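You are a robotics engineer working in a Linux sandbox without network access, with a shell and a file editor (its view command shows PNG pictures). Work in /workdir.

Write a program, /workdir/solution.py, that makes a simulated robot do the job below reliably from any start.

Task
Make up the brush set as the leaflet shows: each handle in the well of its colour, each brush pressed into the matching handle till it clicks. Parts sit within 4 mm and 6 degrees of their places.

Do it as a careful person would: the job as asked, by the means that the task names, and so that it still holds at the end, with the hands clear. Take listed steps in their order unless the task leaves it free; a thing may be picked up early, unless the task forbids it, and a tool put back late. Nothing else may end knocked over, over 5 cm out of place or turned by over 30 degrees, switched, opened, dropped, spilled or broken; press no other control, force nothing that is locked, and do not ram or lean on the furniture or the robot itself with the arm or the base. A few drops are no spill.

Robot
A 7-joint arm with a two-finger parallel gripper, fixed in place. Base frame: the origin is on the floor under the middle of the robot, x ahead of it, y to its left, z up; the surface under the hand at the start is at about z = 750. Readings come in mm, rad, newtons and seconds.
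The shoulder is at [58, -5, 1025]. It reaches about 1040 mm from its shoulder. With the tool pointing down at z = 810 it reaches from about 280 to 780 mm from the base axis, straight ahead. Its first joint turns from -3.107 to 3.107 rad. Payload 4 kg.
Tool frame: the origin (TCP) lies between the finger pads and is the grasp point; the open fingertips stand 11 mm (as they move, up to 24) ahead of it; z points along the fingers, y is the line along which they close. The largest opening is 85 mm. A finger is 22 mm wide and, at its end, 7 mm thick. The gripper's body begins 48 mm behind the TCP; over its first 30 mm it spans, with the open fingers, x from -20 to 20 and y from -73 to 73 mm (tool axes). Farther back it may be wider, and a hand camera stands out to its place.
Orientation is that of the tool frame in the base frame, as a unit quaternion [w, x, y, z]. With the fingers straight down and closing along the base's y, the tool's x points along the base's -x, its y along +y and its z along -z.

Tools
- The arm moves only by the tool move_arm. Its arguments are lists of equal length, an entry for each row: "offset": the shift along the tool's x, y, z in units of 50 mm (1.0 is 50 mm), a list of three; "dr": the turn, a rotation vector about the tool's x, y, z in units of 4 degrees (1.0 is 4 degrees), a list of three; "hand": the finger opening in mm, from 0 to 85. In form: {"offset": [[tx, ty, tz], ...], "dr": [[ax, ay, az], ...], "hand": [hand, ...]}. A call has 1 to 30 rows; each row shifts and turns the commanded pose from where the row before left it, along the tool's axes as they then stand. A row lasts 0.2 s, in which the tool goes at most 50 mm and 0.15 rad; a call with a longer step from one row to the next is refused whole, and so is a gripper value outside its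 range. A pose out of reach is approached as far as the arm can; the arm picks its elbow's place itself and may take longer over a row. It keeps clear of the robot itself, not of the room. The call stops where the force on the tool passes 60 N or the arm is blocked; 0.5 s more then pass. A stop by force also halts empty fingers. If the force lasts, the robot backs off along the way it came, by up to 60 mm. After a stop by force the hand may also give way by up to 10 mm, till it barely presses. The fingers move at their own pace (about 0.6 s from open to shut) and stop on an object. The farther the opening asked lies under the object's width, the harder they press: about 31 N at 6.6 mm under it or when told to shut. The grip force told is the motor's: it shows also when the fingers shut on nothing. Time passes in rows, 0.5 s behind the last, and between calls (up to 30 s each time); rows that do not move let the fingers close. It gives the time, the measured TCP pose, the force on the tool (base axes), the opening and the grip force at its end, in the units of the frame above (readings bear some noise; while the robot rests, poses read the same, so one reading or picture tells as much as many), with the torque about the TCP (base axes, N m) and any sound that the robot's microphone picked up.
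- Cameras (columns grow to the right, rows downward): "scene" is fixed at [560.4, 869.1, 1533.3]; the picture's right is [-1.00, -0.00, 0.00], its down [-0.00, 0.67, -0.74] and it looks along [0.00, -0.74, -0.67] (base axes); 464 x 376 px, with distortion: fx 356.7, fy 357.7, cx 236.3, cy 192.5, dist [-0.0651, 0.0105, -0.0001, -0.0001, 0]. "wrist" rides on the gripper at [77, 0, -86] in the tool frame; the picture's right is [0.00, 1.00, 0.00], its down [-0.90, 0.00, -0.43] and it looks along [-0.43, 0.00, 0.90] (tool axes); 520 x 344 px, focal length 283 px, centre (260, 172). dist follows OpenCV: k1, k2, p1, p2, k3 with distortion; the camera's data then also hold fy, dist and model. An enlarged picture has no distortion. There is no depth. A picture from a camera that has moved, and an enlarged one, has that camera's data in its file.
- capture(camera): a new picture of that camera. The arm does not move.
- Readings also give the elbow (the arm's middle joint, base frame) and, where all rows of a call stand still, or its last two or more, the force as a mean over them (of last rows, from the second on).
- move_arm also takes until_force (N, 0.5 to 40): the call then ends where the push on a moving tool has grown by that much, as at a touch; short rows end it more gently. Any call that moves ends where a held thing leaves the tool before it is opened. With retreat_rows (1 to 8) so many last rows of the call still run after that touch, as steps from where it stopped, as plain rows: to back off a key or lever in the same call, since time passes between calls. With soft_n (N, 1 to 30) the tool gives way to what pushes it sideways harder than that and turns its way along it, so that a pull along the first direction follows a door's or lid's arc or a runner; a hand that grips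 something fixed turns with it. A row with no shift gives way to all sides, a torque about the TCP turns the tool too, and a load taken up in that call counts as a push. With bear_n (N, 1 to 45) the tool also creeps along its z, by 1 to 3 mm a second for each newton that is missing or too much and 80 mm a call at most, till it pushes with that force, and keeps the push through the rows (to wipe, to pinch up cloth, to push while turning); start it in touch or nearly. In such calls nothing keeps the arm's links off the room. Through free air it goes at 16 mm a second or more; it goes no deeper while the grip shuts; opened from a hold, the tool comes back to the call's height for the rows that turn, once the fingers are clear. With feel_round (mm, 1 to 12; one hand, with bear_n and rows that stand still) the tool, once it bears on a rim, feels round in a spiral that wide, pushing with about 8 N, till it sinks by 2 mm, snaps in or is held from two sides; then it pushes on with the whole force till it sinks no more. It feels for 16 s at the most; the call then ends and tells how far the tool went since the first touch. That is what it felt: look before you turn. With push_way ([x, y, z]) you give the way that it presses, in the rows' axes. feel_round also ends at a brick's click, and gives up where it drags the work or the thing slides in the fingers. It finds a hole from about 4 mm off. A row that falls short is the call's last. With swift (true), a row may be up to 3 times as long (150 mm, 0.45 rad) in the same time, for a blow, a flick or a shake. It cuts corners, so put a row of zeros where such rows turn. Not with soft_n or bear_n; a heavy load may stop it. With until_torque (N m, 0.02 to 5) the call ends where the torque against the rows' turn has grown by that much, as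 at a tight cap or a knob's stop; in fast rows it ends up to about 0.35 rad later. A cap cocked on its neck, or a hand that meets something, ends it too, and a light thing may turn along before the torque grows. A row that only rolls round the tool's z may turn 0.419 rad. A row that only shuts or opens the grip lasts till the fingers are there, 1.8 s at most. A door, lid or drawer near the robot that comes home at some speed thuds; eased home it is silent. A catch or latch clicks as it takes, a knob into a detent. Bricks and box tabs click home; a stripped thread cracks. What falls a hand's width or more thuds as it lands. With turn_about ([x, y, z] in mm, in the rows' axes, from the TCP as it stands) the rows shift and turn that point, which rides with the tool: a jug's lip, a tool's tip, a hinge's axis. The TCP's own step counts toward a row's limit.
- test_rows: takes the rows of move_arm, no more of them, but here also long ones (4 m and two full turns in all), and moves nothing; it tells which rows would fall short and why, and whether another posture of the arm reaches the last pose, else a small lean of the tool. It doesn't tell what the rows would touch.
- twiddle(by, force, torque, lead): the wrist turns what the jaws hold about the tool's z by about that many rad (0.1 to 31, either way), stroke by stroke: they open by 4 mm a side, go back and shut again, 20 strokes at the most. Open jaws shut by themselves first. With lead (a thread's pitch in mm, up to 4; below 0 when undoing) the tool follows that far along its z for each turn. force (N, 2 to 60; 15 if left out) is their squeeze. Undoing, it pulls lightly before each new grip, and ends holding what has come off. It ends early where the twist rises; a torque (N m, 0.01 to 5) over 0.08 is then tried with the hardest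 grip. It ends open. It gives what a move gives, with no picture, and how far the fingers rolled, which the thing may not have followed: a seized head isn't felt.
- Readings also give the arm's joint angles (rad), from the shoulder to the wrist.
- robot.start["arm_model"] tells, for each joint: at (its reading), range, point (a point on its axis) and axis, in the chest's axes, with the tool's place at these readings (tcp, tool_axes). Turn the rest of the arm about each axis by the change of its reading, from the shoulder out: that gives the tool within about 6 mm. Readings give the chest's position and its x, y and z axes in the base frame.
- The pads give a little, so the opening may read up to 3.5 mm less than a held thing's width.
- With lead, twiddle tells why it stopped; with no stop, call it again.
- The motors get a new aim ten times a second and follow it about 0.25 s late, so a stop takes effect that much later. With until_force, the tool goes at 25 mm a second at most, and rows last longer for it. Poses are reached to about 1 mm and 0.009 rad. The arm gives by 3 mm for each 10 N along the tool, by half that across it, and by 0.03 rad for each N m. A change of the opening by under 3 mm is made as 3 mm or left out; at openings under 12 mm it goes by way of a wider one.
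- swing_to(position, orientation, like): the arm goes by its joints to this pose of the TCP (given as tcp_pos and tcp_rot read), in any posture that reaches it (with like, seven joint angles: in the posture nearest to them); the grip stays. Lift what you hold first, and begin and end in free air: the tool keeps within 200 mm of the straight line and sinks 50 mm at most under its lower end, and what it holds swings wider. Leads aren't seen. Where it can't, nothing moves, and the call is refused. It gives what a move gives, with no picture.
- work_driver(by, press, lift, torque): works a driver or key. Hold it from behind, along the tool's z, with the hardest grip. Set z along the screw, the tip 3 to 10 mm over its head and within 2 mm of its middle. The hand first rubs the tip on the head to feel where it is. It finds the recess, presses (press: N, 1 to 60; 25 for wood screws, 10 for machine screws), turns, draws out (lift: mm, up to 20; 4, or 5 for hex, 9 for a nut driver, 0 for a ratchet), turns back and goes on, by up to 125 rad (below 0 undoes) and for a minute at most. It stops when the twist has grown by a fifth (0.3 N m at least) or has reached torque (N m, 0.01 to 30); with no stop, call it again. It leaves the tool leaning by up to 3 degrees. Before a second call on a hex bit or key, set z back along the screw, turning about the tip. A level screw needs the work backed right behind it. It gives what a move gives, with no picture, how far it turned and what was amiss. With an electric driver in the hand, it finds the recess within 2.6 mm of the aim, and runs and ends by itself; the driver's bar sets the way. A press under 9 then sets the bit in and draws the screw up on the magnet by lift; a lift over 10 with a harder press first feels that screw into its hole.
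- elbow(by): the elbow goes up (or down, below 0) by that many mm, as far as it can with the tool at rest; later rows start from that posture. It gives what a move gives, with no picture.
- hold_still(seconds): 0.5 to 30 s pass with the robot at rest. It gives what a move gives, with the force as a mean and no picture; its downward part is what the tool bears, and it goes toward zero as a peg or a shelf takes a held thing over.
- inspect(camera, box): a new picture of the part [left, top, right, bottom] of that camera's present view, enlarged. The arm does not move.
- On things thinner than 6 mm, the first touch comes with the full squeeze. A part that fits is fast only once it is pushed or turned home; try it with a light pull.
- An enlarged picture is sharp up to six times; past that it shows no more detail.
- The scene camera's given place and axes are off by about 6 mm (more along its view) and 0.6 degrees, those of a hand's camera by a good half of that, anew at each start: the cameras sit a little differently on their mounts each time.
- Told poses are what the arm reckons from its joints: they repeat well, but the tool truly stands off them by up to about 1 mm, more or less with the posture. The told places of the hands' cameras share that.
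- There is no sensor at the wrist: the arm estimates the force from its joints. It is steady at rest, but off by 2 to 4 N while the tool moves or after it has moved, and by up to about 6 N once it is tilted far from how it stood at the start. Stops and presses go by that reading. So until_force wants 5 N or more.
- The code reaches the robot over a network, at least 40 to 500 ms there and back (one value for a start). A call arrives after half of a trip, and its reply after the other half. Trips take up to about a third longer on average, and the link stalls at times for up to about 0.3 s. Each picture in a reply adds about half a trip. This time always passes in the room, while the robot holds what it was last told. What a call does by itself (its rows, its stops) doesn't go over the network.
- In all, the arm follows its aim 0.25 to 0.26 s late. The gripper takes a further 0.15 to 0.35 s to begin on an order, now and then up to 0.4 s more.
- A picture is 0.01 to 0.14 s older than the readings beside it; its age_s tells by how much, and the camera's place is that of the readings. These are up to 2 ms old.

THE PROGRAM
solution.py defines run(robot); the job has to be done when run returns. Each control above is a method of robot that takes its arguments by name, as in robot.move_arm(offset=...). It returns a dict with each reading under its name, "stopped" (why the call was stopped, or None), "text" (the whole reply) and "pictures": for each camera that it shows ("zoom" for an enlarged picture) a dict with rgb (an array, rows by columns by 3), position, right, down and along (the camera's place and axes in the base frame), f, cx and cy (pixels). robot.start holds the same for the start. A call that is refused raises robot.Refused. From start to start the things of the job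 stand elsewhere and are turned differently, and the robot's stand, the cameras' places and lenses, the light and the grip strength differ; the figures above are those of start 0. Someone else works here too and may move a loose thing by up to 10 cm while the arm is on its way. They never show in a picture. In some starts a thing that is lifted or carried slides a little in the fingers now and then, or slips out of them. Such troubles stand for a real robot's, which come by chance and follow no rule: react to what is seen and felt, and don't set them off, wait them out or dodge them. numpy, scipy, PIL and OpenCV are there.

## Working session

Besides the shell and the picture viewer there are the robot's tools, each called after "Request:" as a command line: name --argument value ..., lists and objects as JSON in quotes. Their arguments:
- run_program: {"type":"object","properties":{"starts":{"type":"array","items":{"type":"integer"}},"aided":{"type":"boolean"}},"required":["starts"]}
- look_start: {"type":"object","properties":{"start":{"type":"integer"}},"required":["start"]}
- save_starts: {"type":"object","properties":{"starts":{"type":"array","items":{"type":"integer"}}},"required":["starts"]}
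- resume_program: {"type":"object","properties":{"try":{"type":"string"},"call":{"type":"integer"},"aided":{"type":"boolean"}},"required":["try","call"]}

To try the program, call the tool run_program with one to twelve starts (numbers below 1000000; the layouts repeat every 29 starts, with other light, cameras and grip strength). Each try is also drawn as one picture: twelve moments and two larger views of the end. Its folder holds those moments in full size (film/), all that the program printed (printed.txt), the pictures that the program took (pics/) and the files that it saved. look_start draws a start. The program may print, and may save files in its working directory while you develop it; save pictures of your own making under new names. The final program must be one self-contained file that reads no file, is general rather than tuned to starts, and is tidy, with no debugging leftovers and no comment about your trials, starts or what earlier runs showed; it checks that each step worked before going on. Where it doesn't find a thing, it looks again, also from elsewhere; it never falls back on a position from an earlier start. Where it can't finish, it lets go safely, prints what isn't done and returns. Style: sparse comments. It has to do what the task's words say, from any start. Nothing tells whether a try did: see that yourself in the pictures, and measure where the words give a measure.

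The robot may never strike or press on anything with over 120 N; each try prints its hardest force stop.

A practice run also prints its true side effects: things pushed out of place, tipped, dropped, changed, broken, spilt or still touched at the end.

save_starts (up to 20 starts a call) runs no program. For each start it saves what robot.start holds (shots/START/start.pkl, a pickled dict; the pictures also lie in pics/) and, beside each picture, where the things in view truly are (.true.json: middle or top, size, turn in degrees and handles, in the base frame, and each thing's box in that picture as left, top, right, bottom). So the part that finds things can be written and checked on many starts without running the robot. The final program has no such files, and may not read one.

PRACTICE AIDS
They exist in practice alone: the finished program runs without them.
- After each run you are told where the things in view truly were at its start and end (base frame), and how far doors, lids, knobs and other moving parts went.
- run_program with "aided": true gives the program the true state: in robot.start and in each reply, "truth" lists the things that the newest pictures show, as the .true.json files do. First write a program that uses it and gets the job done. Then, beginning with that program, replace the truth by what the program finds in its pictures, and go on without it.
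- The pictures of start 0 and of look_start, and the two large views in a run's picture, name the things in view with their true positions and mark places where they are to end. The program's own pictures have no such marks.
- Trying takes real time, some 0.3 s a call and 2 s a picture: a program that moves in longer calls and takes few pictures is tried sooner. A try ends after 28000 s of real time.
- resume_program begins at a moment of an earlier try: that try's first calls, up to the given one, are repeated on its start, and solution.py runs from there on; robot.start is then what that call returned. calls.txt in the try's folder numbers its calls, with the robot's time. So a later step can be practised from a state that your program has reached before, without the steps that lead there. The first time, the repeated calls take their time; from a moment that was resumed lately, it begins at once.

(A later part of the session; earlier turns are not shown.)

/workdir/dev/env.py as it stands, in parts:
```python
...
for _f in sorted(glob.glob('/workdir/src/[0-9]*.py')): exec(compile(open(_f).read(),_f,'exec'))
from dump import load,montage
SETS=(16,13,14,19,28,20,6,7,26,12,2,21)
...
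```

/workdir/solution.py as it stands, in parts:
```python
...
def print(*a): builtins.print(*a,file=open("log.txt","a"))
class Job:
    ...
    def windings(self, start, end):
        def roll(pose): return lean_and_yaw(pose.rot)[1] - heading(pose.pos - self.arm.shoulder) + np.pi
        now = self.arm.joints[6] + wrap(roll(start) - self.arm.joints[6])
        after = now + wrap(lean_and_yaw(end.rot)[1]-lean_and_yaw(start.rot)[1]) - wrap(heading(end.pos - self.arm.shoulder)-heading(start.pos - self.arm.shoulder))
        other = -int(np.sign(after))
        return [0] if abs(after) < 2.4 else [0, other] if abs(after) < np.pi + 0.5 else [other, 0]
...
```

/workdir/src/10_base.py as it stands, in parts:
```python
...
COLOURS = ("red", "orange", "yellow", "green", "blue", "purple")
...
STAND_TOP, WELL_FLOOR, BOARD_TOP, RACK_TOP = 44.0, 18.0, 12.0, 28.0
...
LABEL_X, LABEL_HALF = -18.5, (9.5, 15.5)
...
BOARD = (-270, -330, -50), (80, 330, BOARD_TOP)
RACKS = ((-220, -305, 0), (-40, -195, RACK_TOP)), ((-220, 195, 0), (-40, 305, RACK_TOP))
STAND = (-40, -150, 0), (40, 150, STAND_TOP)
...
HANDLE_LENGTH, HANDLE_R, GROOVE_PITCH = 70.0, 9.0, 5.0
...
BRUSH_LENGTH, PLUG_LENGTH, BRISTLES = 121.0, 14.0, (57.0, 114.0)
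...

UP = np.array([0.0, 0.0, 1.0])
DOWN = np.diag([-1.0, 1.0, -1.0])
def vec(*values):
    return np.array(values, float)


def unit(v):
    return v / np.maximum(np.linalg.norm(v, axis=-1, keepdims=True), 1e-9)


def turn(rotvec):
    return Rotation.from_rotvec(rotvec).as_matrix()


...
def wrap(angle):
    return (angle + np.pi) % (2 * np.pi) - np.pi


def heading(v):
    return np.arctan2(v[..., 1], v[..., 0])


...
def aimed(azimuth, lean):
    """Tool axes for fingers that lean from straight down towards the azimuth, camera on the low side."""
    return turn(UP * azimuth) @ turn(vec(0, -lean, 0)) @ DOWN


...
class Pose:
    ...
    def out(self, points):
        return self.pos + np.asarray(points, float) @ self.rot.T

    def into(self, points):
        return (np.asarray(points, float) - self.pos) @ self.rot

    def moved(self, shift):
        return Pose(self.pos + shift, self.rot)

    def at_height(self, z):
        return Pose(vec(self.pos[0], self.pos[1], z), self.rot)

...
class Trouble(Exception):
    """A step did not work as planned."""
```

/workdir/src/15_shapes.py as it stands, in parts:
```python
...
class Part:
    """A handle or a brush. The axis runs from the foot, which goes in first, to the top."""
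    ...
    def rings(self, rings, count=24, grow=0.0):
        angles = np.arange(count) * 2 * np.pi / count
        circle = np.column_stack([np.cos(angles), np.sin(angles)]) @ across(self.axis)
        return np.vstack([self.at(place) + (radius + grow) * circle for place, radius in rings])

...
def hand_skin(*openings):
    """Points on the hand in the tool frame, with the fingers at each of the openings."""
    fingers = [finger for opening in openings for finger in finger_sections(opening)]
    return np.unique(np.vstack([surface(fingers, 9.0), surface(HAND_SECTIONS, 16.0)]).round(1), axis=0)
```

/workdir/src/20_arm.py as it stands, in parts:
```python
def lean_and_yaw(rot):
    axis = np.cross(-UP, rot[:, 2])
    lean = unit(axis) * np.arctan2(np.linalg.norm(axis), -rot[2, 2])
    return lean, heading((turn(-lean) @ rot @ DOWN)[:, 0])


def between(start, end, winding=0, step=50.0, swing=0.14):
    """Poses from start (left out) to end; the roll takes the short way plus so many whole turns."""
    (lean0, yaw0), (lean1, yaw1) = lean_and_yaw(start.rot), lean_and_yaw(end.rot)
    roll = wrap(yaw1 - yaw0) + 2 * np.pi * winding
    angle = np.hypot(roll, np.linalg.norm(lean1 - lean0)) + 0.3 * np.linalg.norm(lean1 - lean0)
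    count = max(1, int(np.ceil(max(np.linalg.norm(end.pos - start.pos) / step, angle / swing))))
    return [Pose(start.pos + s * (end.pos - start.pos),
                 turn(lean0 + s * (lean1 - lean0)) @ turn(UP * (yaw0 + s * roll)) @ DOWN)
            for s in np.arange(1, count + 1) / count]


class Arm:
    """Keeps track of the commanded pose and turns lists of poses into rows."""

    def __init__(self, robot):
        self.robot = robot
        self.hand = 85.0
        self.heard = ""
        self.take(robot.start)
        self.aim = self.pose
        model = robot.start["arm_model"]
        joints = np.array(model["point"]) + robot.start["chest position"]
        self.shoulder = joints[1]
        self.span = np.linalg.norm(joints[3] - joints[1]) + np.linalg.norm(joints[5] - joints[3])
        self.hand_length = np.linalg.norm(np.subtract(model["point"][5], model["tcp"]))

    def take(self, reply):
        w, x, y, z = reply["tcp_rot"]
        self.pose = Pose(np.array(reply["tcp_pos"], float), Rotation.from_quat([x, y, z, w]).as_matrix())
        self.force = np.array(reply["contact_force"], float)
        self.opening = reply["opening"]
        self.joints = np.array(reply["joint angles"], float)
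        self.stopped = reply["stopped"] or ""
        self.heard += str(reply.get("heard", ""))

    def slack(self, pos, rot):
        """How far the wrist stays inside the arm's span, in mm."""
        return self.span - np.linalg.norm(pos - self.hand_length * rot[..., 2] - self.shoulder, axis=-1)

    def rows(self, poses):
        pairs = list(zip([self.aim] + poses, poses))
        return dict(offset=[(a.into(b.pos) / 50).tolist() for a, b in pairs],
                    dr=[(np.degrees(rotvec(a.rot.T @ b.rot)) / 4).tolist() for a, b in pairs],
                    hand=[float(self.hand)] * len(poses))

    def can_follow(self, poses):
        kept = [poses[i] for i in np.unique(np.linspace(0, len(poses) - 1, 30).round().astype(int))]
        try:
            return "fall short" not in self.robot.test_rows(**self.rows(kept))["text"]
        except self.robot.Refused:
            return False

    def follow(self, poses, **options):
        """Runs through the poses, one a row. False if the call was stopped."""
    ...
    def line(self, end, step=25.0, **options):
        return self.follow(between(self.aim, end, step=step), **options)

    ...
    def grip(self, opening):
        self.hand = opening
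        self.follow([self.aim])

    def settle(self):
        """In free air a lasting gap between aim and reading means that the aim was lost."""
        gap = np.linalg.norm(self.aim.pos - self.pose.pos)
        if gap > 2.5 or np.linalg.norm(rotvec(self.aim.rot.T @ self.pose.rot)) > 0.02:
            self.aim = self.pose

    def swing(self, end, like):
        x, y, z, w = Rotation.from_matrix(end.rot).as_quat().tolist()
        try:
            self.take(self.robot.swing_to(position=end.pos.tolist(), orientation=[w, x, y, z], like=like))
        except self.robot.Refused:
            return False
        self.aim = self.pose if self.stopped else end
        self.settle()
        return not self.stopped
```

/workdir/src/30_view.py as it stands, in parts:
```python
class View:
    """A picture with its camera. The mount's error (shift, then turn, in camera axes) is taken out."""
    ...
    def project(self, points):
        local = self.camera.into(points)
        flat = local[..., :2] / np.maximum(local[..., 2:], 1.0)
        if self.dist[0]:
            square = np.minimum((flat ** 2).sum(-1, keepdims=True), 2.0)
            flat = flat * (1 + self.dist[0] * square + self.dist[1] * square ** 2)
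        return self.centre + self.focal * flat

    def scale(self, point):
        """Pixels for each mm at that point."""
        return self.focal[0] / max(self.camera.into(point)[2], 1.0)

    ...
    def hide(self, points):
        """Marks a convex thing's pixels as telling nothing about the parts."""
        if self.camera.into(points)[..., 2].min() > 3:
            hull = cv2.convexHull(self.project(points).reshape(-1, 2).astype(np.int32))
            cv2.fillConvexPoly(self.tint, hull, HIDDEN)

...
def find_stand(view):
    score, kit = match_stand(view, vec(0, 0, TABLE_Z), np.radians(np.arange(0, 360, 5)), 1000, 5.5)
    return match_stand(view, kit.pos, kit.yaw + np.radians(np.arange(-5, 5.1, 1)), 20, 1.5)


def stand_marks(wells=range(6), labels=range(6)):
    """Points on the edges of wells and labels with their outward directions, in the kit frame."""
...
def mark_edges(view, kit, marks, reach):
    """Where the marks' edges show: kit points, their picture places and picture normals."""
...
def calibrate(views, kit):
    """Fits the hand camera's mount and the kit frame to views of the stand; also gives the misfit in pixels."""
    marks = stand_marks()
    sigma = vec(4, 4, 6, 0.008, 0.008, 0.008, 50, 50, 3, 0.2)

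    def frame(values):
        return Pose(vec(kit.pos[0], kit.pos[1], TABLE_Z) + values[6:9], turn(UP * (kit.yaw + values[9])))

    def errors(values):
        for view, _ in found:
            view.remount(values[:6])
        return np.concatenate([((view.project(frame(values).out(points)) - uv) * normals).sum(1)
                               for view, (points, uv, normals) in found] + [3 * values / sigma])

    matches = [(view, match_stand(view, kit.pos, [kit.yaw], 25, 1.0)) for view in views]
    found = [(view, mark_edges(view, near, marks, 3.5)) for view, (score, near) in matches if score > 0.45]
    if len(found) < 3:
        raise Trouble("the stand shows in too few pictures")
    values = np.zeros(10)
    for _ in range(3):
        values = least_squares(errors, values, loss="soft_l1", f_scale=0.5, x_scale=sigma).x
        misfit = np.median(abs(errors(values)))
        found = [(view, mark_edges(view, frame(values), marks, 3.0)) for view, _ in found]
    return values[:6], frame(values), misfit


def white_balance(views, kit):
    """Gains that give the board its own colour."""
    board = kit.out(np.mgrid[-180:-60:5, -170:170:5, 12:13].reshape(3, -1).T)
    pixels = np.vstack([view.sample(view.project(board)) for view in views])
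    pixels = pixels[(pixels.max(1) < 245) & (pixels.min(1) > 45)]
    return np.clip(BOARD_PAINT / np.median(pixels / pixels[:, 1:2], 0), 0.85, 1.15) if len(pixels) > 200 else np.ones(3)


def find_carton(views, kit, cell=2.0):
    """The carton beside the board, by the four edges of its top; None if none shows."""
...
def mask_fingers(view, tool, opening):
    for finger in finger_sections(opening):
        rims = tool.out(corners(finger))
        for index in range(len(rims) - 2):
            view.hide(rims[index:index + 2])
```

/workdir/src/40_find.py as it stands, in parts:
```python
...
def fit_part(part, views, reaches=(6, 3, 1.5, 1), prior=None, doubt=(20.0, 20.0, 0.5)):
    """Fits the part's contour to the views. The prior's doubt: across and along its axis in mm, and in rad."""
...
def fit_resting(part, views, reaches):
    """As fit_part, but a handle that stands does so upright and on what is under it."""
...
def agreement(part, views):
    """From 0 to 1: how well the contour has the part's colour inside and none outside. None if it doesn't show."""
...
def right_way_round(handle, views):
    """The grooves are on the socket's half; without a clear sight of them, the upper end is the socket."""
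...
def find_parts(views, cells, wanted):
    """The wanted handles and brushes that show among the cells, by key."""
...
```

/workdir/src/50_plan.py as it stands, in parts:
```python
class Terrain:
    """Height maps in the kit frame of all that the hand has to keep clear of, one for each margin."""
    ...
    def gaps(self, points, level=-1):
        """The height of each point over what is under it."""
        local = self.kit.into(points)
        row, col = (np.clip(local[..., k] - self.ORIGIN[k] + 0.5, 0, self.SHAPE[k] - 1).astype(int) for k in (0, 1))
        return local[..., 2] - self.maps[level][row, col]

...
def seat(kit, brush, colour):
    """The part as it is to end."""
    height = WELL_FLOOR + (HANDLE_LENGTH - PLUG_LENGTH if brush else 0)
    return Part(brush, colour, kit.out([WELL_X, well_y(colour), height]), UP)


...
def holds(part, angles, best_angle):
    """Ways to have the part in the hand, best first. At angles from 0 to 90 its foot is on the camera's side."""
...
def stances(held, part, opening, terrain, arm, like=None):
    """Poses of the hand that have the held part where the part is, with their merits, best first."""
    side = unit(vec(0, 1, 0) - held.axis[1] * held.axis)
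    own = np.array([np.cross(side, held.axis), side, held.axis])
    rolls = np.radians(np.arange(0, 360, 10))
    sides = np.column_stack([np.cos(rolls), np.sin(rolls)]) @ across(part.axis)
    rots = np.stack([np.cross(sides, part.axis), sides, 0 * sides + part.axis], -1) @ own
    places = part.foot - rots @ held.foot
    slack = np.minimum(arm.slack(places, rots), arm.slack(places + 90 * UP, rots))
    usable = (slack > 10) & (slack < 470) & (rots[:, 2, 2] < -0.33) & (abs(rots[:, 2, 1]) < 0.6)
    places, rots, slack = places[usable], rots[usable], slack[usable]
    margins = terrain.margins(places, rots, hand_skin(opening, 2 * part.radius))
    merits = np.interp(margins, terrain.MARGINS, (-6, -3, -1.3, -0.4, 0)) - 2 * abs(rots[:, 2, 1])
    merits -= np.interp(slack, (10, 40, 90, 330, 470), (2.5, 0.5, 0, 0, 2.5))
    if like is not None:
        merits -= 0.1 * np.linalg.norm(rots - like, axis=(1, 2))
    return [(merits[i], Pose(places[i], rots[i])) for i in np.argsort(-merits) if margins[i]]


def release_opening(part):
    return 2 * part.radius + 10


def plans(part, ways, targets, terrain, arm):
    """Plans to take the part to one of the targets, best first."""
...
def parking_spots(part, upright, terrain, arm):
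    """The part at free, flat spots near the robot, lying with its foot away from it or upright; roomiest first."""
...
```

```bash
cd /workdir && python3 - <<'E'
p='/workdir/src/50_plan.py'; s=open(p).read()
s=s.replace("(slack < 470)","(slack < 475)").replace("(10, 40, 90, 330, 470)","(10, 40, 90, 400, 475)")
open(p,'w').write(s)
p='/workdir/src/20_arm.py'; s=open(p).read()
a=s.index("def between"); b=s.index("class Arm")
s=s[:a]+'''def between(start, end, winding=0, step=50.0, arc=False):
    """Poses from start (left out) to end, straight or round the base. The roll takes so many extra turns."""
    (lean0, yaw0), (lean1, yaw1) = lean_and_yaw(start.rot), lean_and_yaw(end.rot)
    roll = wrap(yaw1 - yaw0) + 2 * np.pi * winding
    angle = np.hypot(roll, np.linalg.norm(lean1 - lean0)) + 0.3 * np.linalg.norm(lean1 - lean0)
    sweep = wrap(heading(end.pos) - heading(start.pos)) if arc else 0.0
    way = turn(-UP * sweep) @ end.pos - start.pos
    length = np.linalg.norm(way) + abs(sweep) * max(np.hypot(*start.pos[:2]), np.hypot(*end.pos[:2]))
    count = max(1, int(np.ceil(max(length / step, angle / 0.14))))
    return [Pose(turn(UP * sweep * s) @ (start.pos + s * way),
                 turn(lean0 + s * (lean1 - lean0)) @ turn(UP * (yaw0 + s * roll)) @ DOWN)
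            for s in np.arange(1, count + 1) / count]


'''+s[b:]
a=s.index("    def rows(self"); 
s=s[:a]+'''    def windings(self, end):
        """Extra turns of the roll on the way to the pose, those first that suit the last joint's range."""
        roll = wrap(lean_and_yaw(end.rot)[1] - lean_and_yaw(self.aim.rot)[1])
        after = self.joints[6] + roll - wrap(heading(end.pos) - heading(self.aim.pos))
        other = -1 if after > 0 else 1
        return (0, other) if abs(after) < np.pi + 0.2 else (other, 0)

'''+s[a:]
a=s.index("    def settle"); b=s.index("    def swing")
s=s[:a]+'''    def home_in(self, goal):
        """Brings the measured pose to the goal, in free air."""
        self.line(goal, 8.0)
        for _ in range(2):
            error = goal.pos - self.pose.pos
            if 0.5 < np.linalg.norm(error) < 5:
                self.follow([self.aim.moved(error + 3 * UP), self.aim.moved(error)])

'''+s[b:]
s=s.replace('''        self.aim = self.pose if self.stopped else end
        self.settle()
''','''        self.aim = self.pose
''')
s=s.replace('''        self.heard += str(reply.get("heard", ""))
''','''        self.clicked |= "snap" in reply["text"] or "click" in reply["text"]
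        dbg_reply(self, reply)
''').replace('''self.heard = ""''','self.clicked = False')
open(p,'w').write(s)
E
cat > src/60_job.py <<'E'


class Job:
    ORDER = [(brush, colour) for brush in (False, True) for colour in range(6)]
    TRIES = 6

    def __init__(self, robot):
        self.robot = robot
        self.arm = Arm(robot)
        camera = View(robot.start["pictures"]["wrist"]).camera
        self.eye = Pose(self.arm.pose.into(camera.pos), self.arm.pose.rot.T @ camera.rot)
        self.mount, self.gain = np.zeros(6), np.ones(3)
        self.kit, self.boxes = None, []
        self.parts, self.seated, self.held = {}, set(), None
        self.tries = Counter()

    # Looking

    def view(self, picture):
        view = View(picture, self.mount, self.gain)
        view.boxes = self.boxes
        mask_fingers(view, self.arm.pose, self.arm.opening)
        if self.boxes:
            view.hide(self.kit.out([[LABEL_X + x, y, STAND_TOP] for x in (-12, 12) for y in (-134, 134)]))
        dbg_picture(self, picture)
        return view

    def look(self):
        return self.view(self.robot.capture(camera="wrist")["pictures"]["wrist"])

    def zoom(self, wide, points, margin=10.0):
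        """An enlarged picture of the points and what is round them."""
        uv = np.clip(wide.project(points), 0, wide.size)
        extent = (np.ptp(uv, axis=0) + 2 * margin * wide.scale(points.mean(0))) / wide.size
        half = np.clip(extent.max(), 1 / 6, 1) * wide.size / 2
        middle = np.clip((uv.min(0) + uv.max(0)) / 2, half, wide.size - half)
        box = np.round([*(middle - half), *(middle + half)]).astype(int).tolist()
        return self.view(self.robot.inspect(camera="wrist", box=box)["pictures"]["zoom"])

    def facing(self, target, rot, distance):
        """The pose from which the camera has the target a little above its picture's middle."""
        ray = rot @ self.eye.rot @ unit(vec(0, -0.12, 1))
        return Pose(target - distance * ray - rot @ self.eye.pos, rot)

    def overhead(self, x, y, yaw=0.0):
        """A pose high over that place of the kit, leaning outward as far as the reach asks."""
        place = self.kit.out([x, y, 240])
        bearing = heading(place - self.arm.shoulder)
        rots = [aimed(bearing, lean) @ turn(UP * (bearing - self.kit.yaw - yaw + 0.15)) for lean in np.arange(0, 0.7, 0.08)]
        return Pose(place, next((rot for rot in rots if self.arm.slack(place, rot) > 30), rots[-1]))

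    def views_from(self, poses):
        views = []
        for pose in poses:
            if self.travel(pose):
                views.append(self.look())
        return views

    def find_kit(self):
        for _ in range(3):
            score, self.kit = find_stand(View(self.robot.capture(camera="scene")["pictures"]["scene"]))
            if score > 0.6:
                break
            self.arm.shift(60 * UP - 100 * unit(self.arm.aim.pos * [1, 1, 0]))
        else:
            raise Trouble("the stand is nowhere in sight")
        self.go_home()
        rots = [aimed(self.kit.yaw, np.radians(lean)) @ turn(UP * np.radians(yaw))
                for lean, yaw in ((35, 170), (25, 105), (25, 50), (32, 8), (8, 8))]
        views = self.views_from(self.facing(self.kit.out(STAND_TOP * UP), rot, 280) for rot in rots)
        self.mount, self.kit = calibrate(views, self.kit)
        self.gain = white_balance(views, self.kit)
        self.boxes = [Box(self.kit, *box) for box in (BOARD, *RACKS, STAND)]
        dbg("kit", self.kit.pos.round(1), self.mount.round(3), self.gain.round(2))

    def survey(self):
        """Finds all loose parts; for those that don't show, it looks again from other sides."""
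        self.parts = {key: self.parts[key] for key in self.seated}
        wanted = [key for key in self.ORDER if key not in self.seated]
        cells = self.kit.out(np.moveaxis(np.mgrid[-520:115:5, -560:480:5, 4:135:5], 0, -1))
        views, found = [], {}
        for stations in SURVEYS:
            views += self.views_from(self.overhead(*station) for station in stations)
            if len(self.boxes) == 4 and (carton := find_carton(views, self.kit)):
                self.boxes.append(carton)
            for view, part in product(views, self.parts.values()):
                view.hide(part.rings([(0, part.radius), (part.length, part.radius)], grow=3))
            found = find_parts(views, cells, wanted)
            if len(found) == len(wanted):
                break
        self.parts.update(found)
        dbg("survey", len(views), [(p.name, self.kit.into(p.foot).round().tolist(), p.axis.round(1).tolist()) for p in found.values()])

    # Moving

    def terrain(self, without=None):
        parts = [part for key, part in self.parts.items() if key != without]
        return Terrain(self.kit, self.boxes, parts)

    def skin(self):
        hand = hand_skin(round(self.arm.opening), round(max(self.arm.hand, self.arm.opening)))
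        return np.vstack([hand, self.held.skin]) if self.held else hand

    def route(self, goal, winding, terrain):
        """Straight up, over all that is in the way, and straight down to the goal."""
        poses = [self.arm.aim] + between(self.arm.aim, goal, winding, 40.0, arc=True)
        skin = self.skin()
        heights = np.array([pose.pos[2] + max(0, 12 - terrain.gaps(pose.out(skin)).min()) for pose in poses])
        heights = ndimage.maximum_filter1d(heights, 3)
        heights = np.minimum(np.maximum.accumulate(heights), np.maximum.accumulate(heights[::-1])[::-1])
        over = [pose.at_height(height) for pose, height in zip(poses, heights)]
        stops = [self.arm.aim, over[0], *over, over[-1], goal]
        return [pose for start, end in zip(stops, stops[1:]) for pose in between(start, end, step=45.0)]

    def travel(self, goal, then=()):
        """Goes to the goal, if the arm can, and could go on from there through the further poses."""
        terrain = self.terrain()
        for winding in self.arm.windings(goal):
            path = self.route(goal, winding, terrain)
            if self.arm.can_follow(path + list(then)):
                if not self.arm.follow(path):
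                    raise Trouble("stopped on the way: " + self.arm.stopped)
                return True
        dbg("no way", goal.pos.round(), self.arm.slack(goal.pos, goal.rot))
        return False

    def go_home(self):
        """High over the near side of the board, in a posture that has room to all sides."""
        bearing = heading(self.kit.out([-100, 0, 0]) - self.arm.shoulder)
        home = Pose(self.arm.shoulder + turn(UP * bearing) @ vec(400, 0, 55), aimed(bearing - 1, 0))
        if self.arm.aim.pos[2] < home.pos[2] - 60:
            self.travel(home) or self.travel(Pose(home.pos, self.arm.aim.rot)) or self.arm.shift(120 * UP)
        self.arm.swing(home, [float(bearing), 0.2, 0.0, 1.5, 0.0, 1.4, np.pi - 1])

    def reach_any(self, options):
        """Goes to the first goal that the arm can get to, if need be by way of the home posture; gives its index."""
        for attempt in range(2):
            for index, (goal, *then) in enumerate(options):
                if self.travel(goal, then):
                    return index
            if options and not attempt:
                self.go_home()
        raise Trouble("no way to get there")

    def above(self, pose, least):
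        """The pose raised until the hand is clear of everything, and at least so far."""
        gap = self.terrain().gaps(pose.out(self.skin())).min()
        return pose.moved(UP * max(least, 12 - gap))

    # Taking

    def sight_room(self, held):
        """How far under its foot the camera still sees, up to the height at which the hand hovers."""
        rays = self.eye.into(held.at(-np.arange(HOVER + 1)))
        return (rays[:, 1] / rays[:, 2] > -0.53).sum() - 1

    def direct_plans(self, part):
        ways = [way for way in holds(part, range(10, 71, 10), 30) if self.sight_room(way[1]) >= 10]
        return plans(part, ways, [seat(self.kit, *part.key)], self.terrain(part.key), self.arm)

    def parking_plans(self, part):
        terrain = self.terrain(part.key)
        upright = not part.brush and part.axis[2] > 0.95
        angles = (15, 30, 45) if upright else [sign * angle for angle in range(45, 136, 15) for sign in (1, -1)]
        ways = holds(part, angles, 30 if upright else 90)
        return plans(part, ways, parking_spots(part, upright, terrain, self.arm), terrain, self.arm)

    def examine(self, part, options):
        """Measures the part from beside and from above one of the poses that would take it."""
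        self.arm.grip(85.0)
        routes = []
        for plan in options[:8]:
            over = self.above(plan.pose, 70)
            sides = [self.above(over.moved(side * plan.pose.rot[:, 1]), 0) for side in (-70, 70)]
            side = max(sides, key=lambda pose: min(self.arm.slack(pose.pos, pose.rot), 30) - pose.pos[2] / 3
                       - np.linalg.norm(pose.pos - self.arm.aim.pos) / 20)
            routes.append((side, over, plan.pose))
        over = routes[self.reach_any(routes)][1]
        wides = [self.look()]
        zooms = [self.zoom(wides[0], part.skin)]
        self.travel(over)
        wides.append(self.look())
        zooms.append(self.zoom(wides[1], part.skin))
        part = fit_resting(fit_part(part, wides, (12, 8, 4)), zooms, (4, 2, 1, 1))
        score = agreement(part, zooms)
        dbg("examine", part.name, score, part.gap(self.parts[part.key]), dbg_truth(self, part))
        if (score or 0) < 0.5:
            raise Trouble(f"the {part.name} is not where it was")
        self.parts[part.key] = part if part.brush else right_way_round(part, zooms)
        for key, other in self.parts.items():
            score = agreement(other, wides)
            if key not in self.seated and score is not None and score < 0.15:
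                raise Trouble(f"the {other.name} has moved")

    def take(self, key, planner):
        """Picks the part up by the planner's best plan; gives the plan, or None if there is none."""
        options = planner(self.parts[key])
        for _ in range(3):
            if not options:
                return None
            self.examine(self.parts[key], options)
            options = planner(self.parts[key])
            near = [plan for plan in options if np.linalg.norm(plan.pose.rot - self.arm.aim.rot) < 0.6
                    and plan.merit > options[0].merit - 1.5]
            options = near or options
            if near:
                break
        if not options:
            return None
        part = self.parts[key]
        self.arm.grip(options[0].opening)
        options = [plan for plan in options if plan.opening == self.arm.hand][:8]
        plan = options[self.reach_any([(self.above(plan.pose, 25), plan.pose) for plan in options])]
        dbg("plan", part.name, round(plan.merit, 1), plan.held.foot.round(), plan.held.axis.round(2), plan.opening)
        self.arm.home_in(plan.pose.at_height(self.arm.aim.pos[2]))
        self.arm.shift(UP * (plan.pose.pos[2] - self.arm.pose.pos[2]), 5.0, until_force=8)
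        if self.arm.pose.pos[2] > plan.pose.pos[2] + 3:
            raise Trouble(f"the hand met something beside the {part.name}")
        self.arm.grip(0.0)
        if not -5 < self.arm.opening - 2 * part.radius < 3:
            raise Trouble(f"the fingers missed the {part.name}")
        held = part.into(self.arm.pose)
        axis = unit(held.axis * [1, 0, 1])
        self.held = replace(held, foot=held.middle * [1, 0, 1] - axis * held.length / 2, axis=axis)
        del self.parts[key]
        if not self.arm.shift(20 * UP, 5.0, until_force=15):
            raise Trouble(f"the {part.name} did not come away")
        return plan

    # Putting down

    def measure_held(self, wide):
        """Measures the part in the fingers anew; it may have slid or swung. Gives the close view of its foot."""
        part = self.held.out(self.arm.pose)
        whole = self.zoom(wide, part.skin)
        close = self.zoom(wide, part.rings([(-self.sight_room(self.held), 10), (26, 10)]), 7)
        fitted = fit_part(part, [whole, close], (4, 2, 1, 1), doubt=(1.0, 1.5, 0.02))
        score = agreement(fitted, [whole, close]) or 0
        if score < 0.7 or fitted.gap(part) > 3:
            for slide, swing in product((-16, -8, 0, 8, 16), (-0.3, -0.15, 0, 0.15, 0.3)):
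                rot = turn(vec(0, swing, 0))
                guess = self.held.out(Pose(10 * UP - rot @ (10 * UP + slide * self.held.axis), rot)).out(self.arm.pose)
                guess = fit_part(guess, [whole], (6, 3, 1.5), doubt=(3.0, 8.0, 0.1))
                guess = fit_part(guess, [whole, close], (2, 1, 1), doubt=(3.0, 8.0, 0.1))
                rival = (agreement(guess, [whole, close]) or 0) - 0.05 - guess.gap(part) / 400
                if rival > score:
                    fitted, score = guess, rival
        dbg("held", round(score, 2), (fitted.into(self.arm.pose).foot - self.held.foot).round(1), (fitted.into(self.arm.pose).axis - self.held.axis).round(3), dbg_truth(self, fitted))
        if score < 0.3:
            raise Trouble(f"the {part.name} does not show in the hand")
        self.held = fitted.into(self.arm.pose)
        return close

    def measure_mouth(self, wide, close):
        """The middle of the opening that the held part is to enter."""
        brush, colour = self.held.key
        others = [*self.parts.values(), self.held.out(self.arm.pose)]
        kit = refit_stand([wide, close], self.kit, colour, others)
        if not brush:
            dbg("well", (kit.pos - self.kit.pos).round(1))
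            return seat(kit, False, colour).at(STAND_TOP - WELL_FLOOR)
        known = self.parts[False, colour]
        handle = replace(known, foot=known.foot + kit.pos - self.kit.pos)
        handle = fit_part(handle, [close], (3, 1.5, 1, 1), doubt=(1.0, 0.3, 0.02))
        dbg("socket", (kit.pos - self.kit.pos).round(1), (handle.at(70) - known.at(70)).round(1), agreement(handle, [close]), dbg_truth(self, handle))
        if (agreement(handle, [wide]) or 1) < 0.1:
            self.seated.discard(handle.key)
            raise Trouble(f"the {handle.name} is not in its well")
        return handle.at(HANDLE_LENGTH)

    def lined_up(self, point):
        """The pose, as near as can be to the present one, that has the held part upright with its foot at the point."""
        rot = turn(np.cross(self.arm.aim.rot @ self.held.axis, UP)) @ self.arm.aim.rot
        return Pose(point - rot @ self.held.foot, rot)

    def carry(self, target, lift):
        """Takes the held part to so far above the target."""
        terrain = self.terrain()
        options = stances(self.held, target, release_opening(target), terrain, self.arm, self.arm.aim.rot)[:8]
        self.reach_any([(pose.moved(lift * UP), pose) for _, pose in options])

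    def foot_height(self):
        return self.arm.pose.out(self.held.foot)[2]

    def insert(self):
        target = seat(self.kit, *self.held.key)
        depth = PLUG_LENGTH if target.brush else STAND_TOP - WELL_FLOOR
        planned = None
        for nudge in NUDGES:
            for _ in range(3):
                if planned is None or self.held.gap(planned) > 5:
                    planned = self.held
                    self.carry(target, depth + max(self.sight_room(planned), 8))
                wide = self.look()
                close = self.measure_held(wide)
                if self.held.gap(planned) <= 5:
                    break
            mouth = self.measure_mouth(wide, close)
            hover = self.arm.aim
            ahead = unit(hover.rot[:, 2] * [1, 1, 0])
            mouth = mouth + nudge[0] * ahead + nudge[1] * np.cross(UP, ahead)
            self.arm.line(self.lined_up(mouth + 6 * UP), 8.0)
            self.arm.home_in(Pose(mouth + 5 * UP - self.arm.pose.rot @ self.held.foot, self.arm.aim.rot))
            dbg("aligned", (self.arm.pose.out(self.held.foot) - mouth).round(1), (self.arm.pose.rot @ self.held.axis).round(3))
            self.arm.shift(UP * (mouth[2] - depth - 0.5 - self.foot_height()), 3.0, until_force=7)
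            dbg("pushed", round(mouth[2] - self.foot_height(), 1), self.arm.force, self.arm.stopped)
            self.expect_held()
            if mouth[2] - self.foot_height() > 0.55 * depth and (not target.brush or self.press(mouth[2] - depth)):
                return
            self.arm.line(self.arm.aim.at_height(hover.pos[2]), 8.0)
        raise Trouble(f"the {target.name} would not go in")

    def press(self, home):
        """Presses the brush on, harder each time, until it clicks."""
        start = self.arm.force[2]
        for force in (14, 12, 10):
            if not self.arm.clicked and self.arm.force[2] - start < 32:
                self.arm.shift(-16 * UP, 2.0, until_force=force)
                dbg("press", round(home - self.foot_height(), 1), self.arm.force, self.arm.clicked, round(self.arm.pose.pos[2] - self.arm.aim.pos[2], 1))
                self.expect_held()
        return self.arm.clicked

    def expect_held(self):
        if self.arm.opening < 2 * self.held.radius - 5:
            raise Trouble(f"the {self.held.name} slipped out")

    def let_go(self, part):
        """Opens the fingers round the part that now rests as given, and rises clear of it."""
        self.arm.line(self.arm.aim.at_height(max(self.arm.aim.pos[2], self.arm.pose.pos[2])))
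        self.arm.grip(release_opening(part))
        self.parts[part.key], self.held = part, None
        self.arm.line(self.above(self.arm.aim, 25), 10.0)

    def confirm(self, key):
        """Looks whether the part stands in its place."""
        wanted = seat(self.kit, *key)
        wide = self.look()
        views = [self.zoom(wide, wanted.skin)]
        part = fit_part(wanted, views, (6, 3, 1.5, 1), doubt=(0.7, 2.0, 0.05))
        score = agreement(part, views)
        dbg("confirm", wanted.name, score, (part.foot - wanted.foot).round(1), part.axis.round(3), dbg_truth(self, part))
        if score is not None and (score < 0.35 or abs(part.foot[2] - wanted.foot[2]) > 5):
            raise Trouble(f"the {wanted.name} is not in its place")
        self.seated.add(key)

    def set_down(self, spot):
        self.carry(spot, 20)
        self.measure_held(self.look())
        self.carry(spot, 10)
        self.arm.shift(-12 * UP, 2.0, until_force=6)
        self.let_go(spot)

    # The job

    def advance(self, key):
        """Brings the part to its place, or else lays it or a neighbour where it can be taken better."""
        if key not in self.parts:
            raise Trouble("a part is not in sight")
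        if plan := self.take(key, self.direct_plans):
            self.arm.clicked = False
            self.insert()
            self.let_go(plan.target)
            return self.confirm(key)
        loose = [part for part in self.parts.values() if part.key not in self.seated]
        for part in sorted(loose, key=lambda part: np.linalg.norm(part.middle - self.parts[key].middle))[:4]:
            if plan := self.take(part.key, self.parking_plans):
                return self.set_down(plan.target)
        raise Trouble(f"no way to take the {self.parts[key].name}")

    def free_hand(self):
        """Sets down what is held, or opens where it is, and rises."""
        if self.held and self.arm.opening > 2 * self.held.radius - 5:
            upright = not self.held.brush and self.held.axis[2] < -0.6
            for spot in parking_spots(self.held, upright, self.terrain(), self.arm):
                try:
                    self.carry(spot, 10)
                except Trouble:
                    continue
                self.arm.shift(-25 * UP, 2.0, until_force=6)
                break
        self.held = None
        self.arm.grip(min(85.0, self.arm.opening + 12))
        self.arm.line(self.above(self.arm.aim, 40), 15.0)
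        self.arm.grip(85.0)

    def next_key(self):
        return next((key for key in self.ORDER if key not in self.seated and self.tries[key] < self.TRIES
                     and (not key[0] or (False, key[1]) in self.seated)), None)

    def work(self):
        self.find_kit()
        surveyed = False
        while key := self.next_key():
            self.tries[key] += 1
            try:
                if not surveyed:
                    self.survey()
                surveyed = True
                self.advance(key)
            except Trouble as trouble:
                print("Looking again:", trouble)
                dbg("TROUBLE", trouble)
                surveyed = False
                self.free_hand()
        self.go_home()


def run(robot):
    job = Job(robot)
    try:
        job.work()
    except (Trouble, robot.Refused) as trouble:
        print("Giving up:", trouble)
    dbg_end(job)
    undone = [Part(*key, UP, UP).name for key in job.ORDER if key not in job.seated]
    print("Not in place: " + ", ".join(undone) if undone else "The brush set is made up.")
E
python3 - <<'E'
p='/workdir/src/10_base.py'; s=open(p).read()
s=s.replace("UP = np.array([0","""# Camera stations over the kit (x, y, turn); the second round is for what the first has missed.
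SURVEYS = (((-130, 300), (-130, 100), (-130, -100), (-130, -300), (-260, -340), (-260, -120), (-260, 100),
            (-260, 320), (-390, 280), (-390, 0), (-390, -280)),
           ((-330, -330, -1.6), (-130, -400, -1.6), (-20, -330, -1.6), (-130, -60, -1.6), (-330, 60, -1.6),
            (-330, 380, -1.6), (-160, 400, -1.6), (-20, 300, -1.6), (-20, 0, -1.6)))
HOVER = 24
NUDGES = ((0, 0), (0, 0), (2, 0), (-2, 0), (0, 2), (0, -2))

UP = np.array([0""",1)
open(p,'w').write(s)
p='/workdir/src/30_view.py'; s=open(p).read()
s=s.replace('''views of the stand; also gives the misfit in pixels."""''','''views of the stand."""''')
s=s.replace("        misfit = np.median(abs(errors(values)))\n","")
s=s.replace("    return values[:6], frame(values), misfit\n","""    if np.median(abs(errors(values))) > 1.5:
        raise Trouble("the pictures of the stand don't agree")
    return values[:6], frame(values)


def refit_stand(views, kit, colour, parts):
    \"\"\"The kit frame as it shows from here, by the marks near that colour's well that no part covers.\"\"\"
    near = range(max(colour - 2, 0), min(colour + 3, 6))
    points, normals = stand_marks(near, near)
    eye, shift = views[0].camera.pos, np.zeros(3)
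    rays = unit(kit.out(points) - eye)
    free = np.ones(len(points), bool)
    for part in parts:
        spine = part.at(np.arange(0, part.length + 1, 5)) - eye
        free &= np.linalg.norm(np.cross(rays[:, None], spine), axis=2).min(1) > part.radius + 3

    def errors(values):
        return np.concatenate([((view.project(kit.out(marks) + values) - uv) * across_edge).sum(1)
                               / (0.5 + 0.15 * view.scale(kit.out(points[0])))
                               for view, (marks, uv, across_edge) in found] + [2 * values])

    for reach in (3.0, 1.5) if free.any() else ():
        found = [(view, mark_edges(view, kit.moved(shift), (points[free], normals[free]), reach)) for view in views]
        shift = least_squares(errors, shift, loss="cauchy", f_scale=1.0).x
    return kit.moved(shift)
""")
open(p,'w').write(s)
E
cat > dev/dbg.py <<'E'
import pickle as _pk, os as _os, time as _time
_LOG=[]; _STATE={'truth':{}, 't':0}
def dbg(*a):
    with open('log.txt','a') as f: print('%6.1f'%_STATE['t'],*[round(x,2) if isinstance(x,float) else x for x in a],file=f)
    _LOG.append(dict(note=a[0]))
def dbg_reply(arm,reply):
    _STATE['t']=reply['t']
    if reply['stopped'] or 'heard' in reply['text'] or 'short' in reply['text']:
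        dbg('  reply',reply['stopped'],[l for l in reply['text'].split('\n') if 'heard' in l or 'short' in l][:2],arm.pose.pos.round(),arm.force)
def dbg_picture(job,picture):
    _LOG.append(dict(pic={k:(cv2.imencode('.png',v)[1] if k=='rgb' else v) for k,v in picture.items()},tcp=job.arm.pose.pos,rot=job.arm.pose.rot,opening=job.arm.opening,t=_STATE['t'],truth=dict(_STATE['truth']),
        held=job.held and (job.held.key,job.held.foot,job.held.axis),parts={k:(p.foot,p.axis) for k,p in job.parts.items()}))
def dbg_truth(job,part):
    t=_STATE['truth'].get(COLOURS[part.colour]+(' tube brush' if part.brush else ' brush handle'))
    return '' if t is None else 'err %s tilt %.0f/%d'%((part.middle-t['centre']).round(1),np.degrees(np.arccos(np.clip(part.axis[2],-1,1))),t['tilt'])
def dbg_end(job):
    _pk.dump(dict(log=_LOG,mount=job.mount,gain=job.gain,kit=job.kit and (job.kit.pos,job.kit.rot)),open('data.pkl','wb'))
class _Spy:
    def __init__(s,r): s.r=r
    def __getattr__(s,n):
        f=getattr(s.r,n)
        if n not in('capture','inspect'): return f
        def g(**k):
            o=f(**k)
            if n=='capture': _STATE['truth']={}
            _STATE['truth'].update({t['name']:t for t in o.get('truth',[])}); return o
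        return g
_run=run
def run(robot):
    t=_time.process_time()
    try: _run(_Spy(robot))
    finally: dbg('cpu',_time.process_time()-t)
E
cat > build.sh <<'E'
#!/bin/sh
# build.sh dev|final
cd /workdir
if [ "$1" = final ]; then cat src/[0-9]*.py | grep -v '^ *dbg[_a-z]*(' > solution.py
else cat src/[0-9]*.py dev/dbg.py > solution.py; fi
python3 -m py_compile solution.py && wc -l solution.py
E
chmod +x build.sh; ./build.sh dev; python3 -m pyflakes solution.py 2>&1 | head
sed -i 's/^from dump import load,montage/from dump import load,montage\ndef dbg(*a): pass\ndbg_reply=dbg_picture=dbg_truth=dbg/' dev/env.py
```

```text
1378 solution.py
python3.13: No module named pyflakes
```

Request:
run_program --starts '[0]' --aided true

```text
start 0: the program ran to its end; ended at 862 s after 632 calls; force stops 0; side effects: none; picture: runs/012_start0/film.png
truly, at the start (base frame, mm): red brush handle middle [478.0, 356.0, 797.0], turned -90.0 degrees; orange brush handle middle [643.0, 242.0, 797.0], turned 18.0 degrees; yellow brush handle middle [530.0, 277.0, 797.0], turned -58.0 degrees; green brush handle middle [511.0, 477.0, 785.0], turned -112.0 degrees; blue brush handle middle [721.0, 335.0, 797.0], turned -179.0 degrees; purple brush handle middle [736.0, 383.0, 797.0], turned -43.0 degrees; red tube brush middle [665.0, -88.0, 824.0], turned 0.0 degrees; orange tube brush middle [535.0, -152.0, 824.0], turned 0.0 degrees; yellow tube brush middle [600.0, -88.0, 824.0], turned 0.0 degrees; green tube brush middle [665.0, -152.0, 824.0], turned 0.0 degrees; blue tube brush middle [643.0, -303.0, 765.0], turned -127.0 degrees; purple tube brush middle [508.0, 16.0, 780.0], turned -51.0 degrees; brush set kit board middle [635.0, 130.0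, 764.0], turned -90.0 degrees; white brush stand middle [730.0, 130.0, 778.0], turned -90.0 degrees
truly, at the end (base frame, mm): red brush handle middle [737.0, 245.0, 803.0], turned -88.0 degrees; orange brush handle middle [737.0, 199.0, 803.0], turned 99.0 degrees; yellow brush handle middle [737.0, 153.0, 803.0], turned -60.0 degrees; green brush handle middle [737.0, 106.0, 803.0], turned -113.0 degrees; blue brush handle middle [737.0, 60.0, 803.0], turned -178.0 degrees; purple brush handle middle [737.0, 14.0, 803.0], turned -42.0 degrees; red tube brush middle [737.0, 245.0, 885.0], turned 0.0 degrees; orange tube brush middle [737.0, 199.0, 885.0], turned 50.0 degrees; yellow tube brush middle [737.0, 153.0, 885.0], turned 71.0 degrees; green tube brush middle [737.0, 106.0, 885.0], turned 0.0 degrees; blue tube brush middle [737.0, 60.0, 885.0], turned -156.0 degrees; purple tube brush middle [737.0, 14.0, 885.0], turned -143.0 degrees; brush set kit board middle [635.0, 130.0, 764.0], turned -90.0 degrees; white brush stand middle [730.0, 130.0, 778.0], turned -90.0 degrees
Looking again: the purple brush has moved
Looking again: the blue brush does not show in the hand
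Looking again: the blue brush does not show in the hand
The brush set is made up.
```

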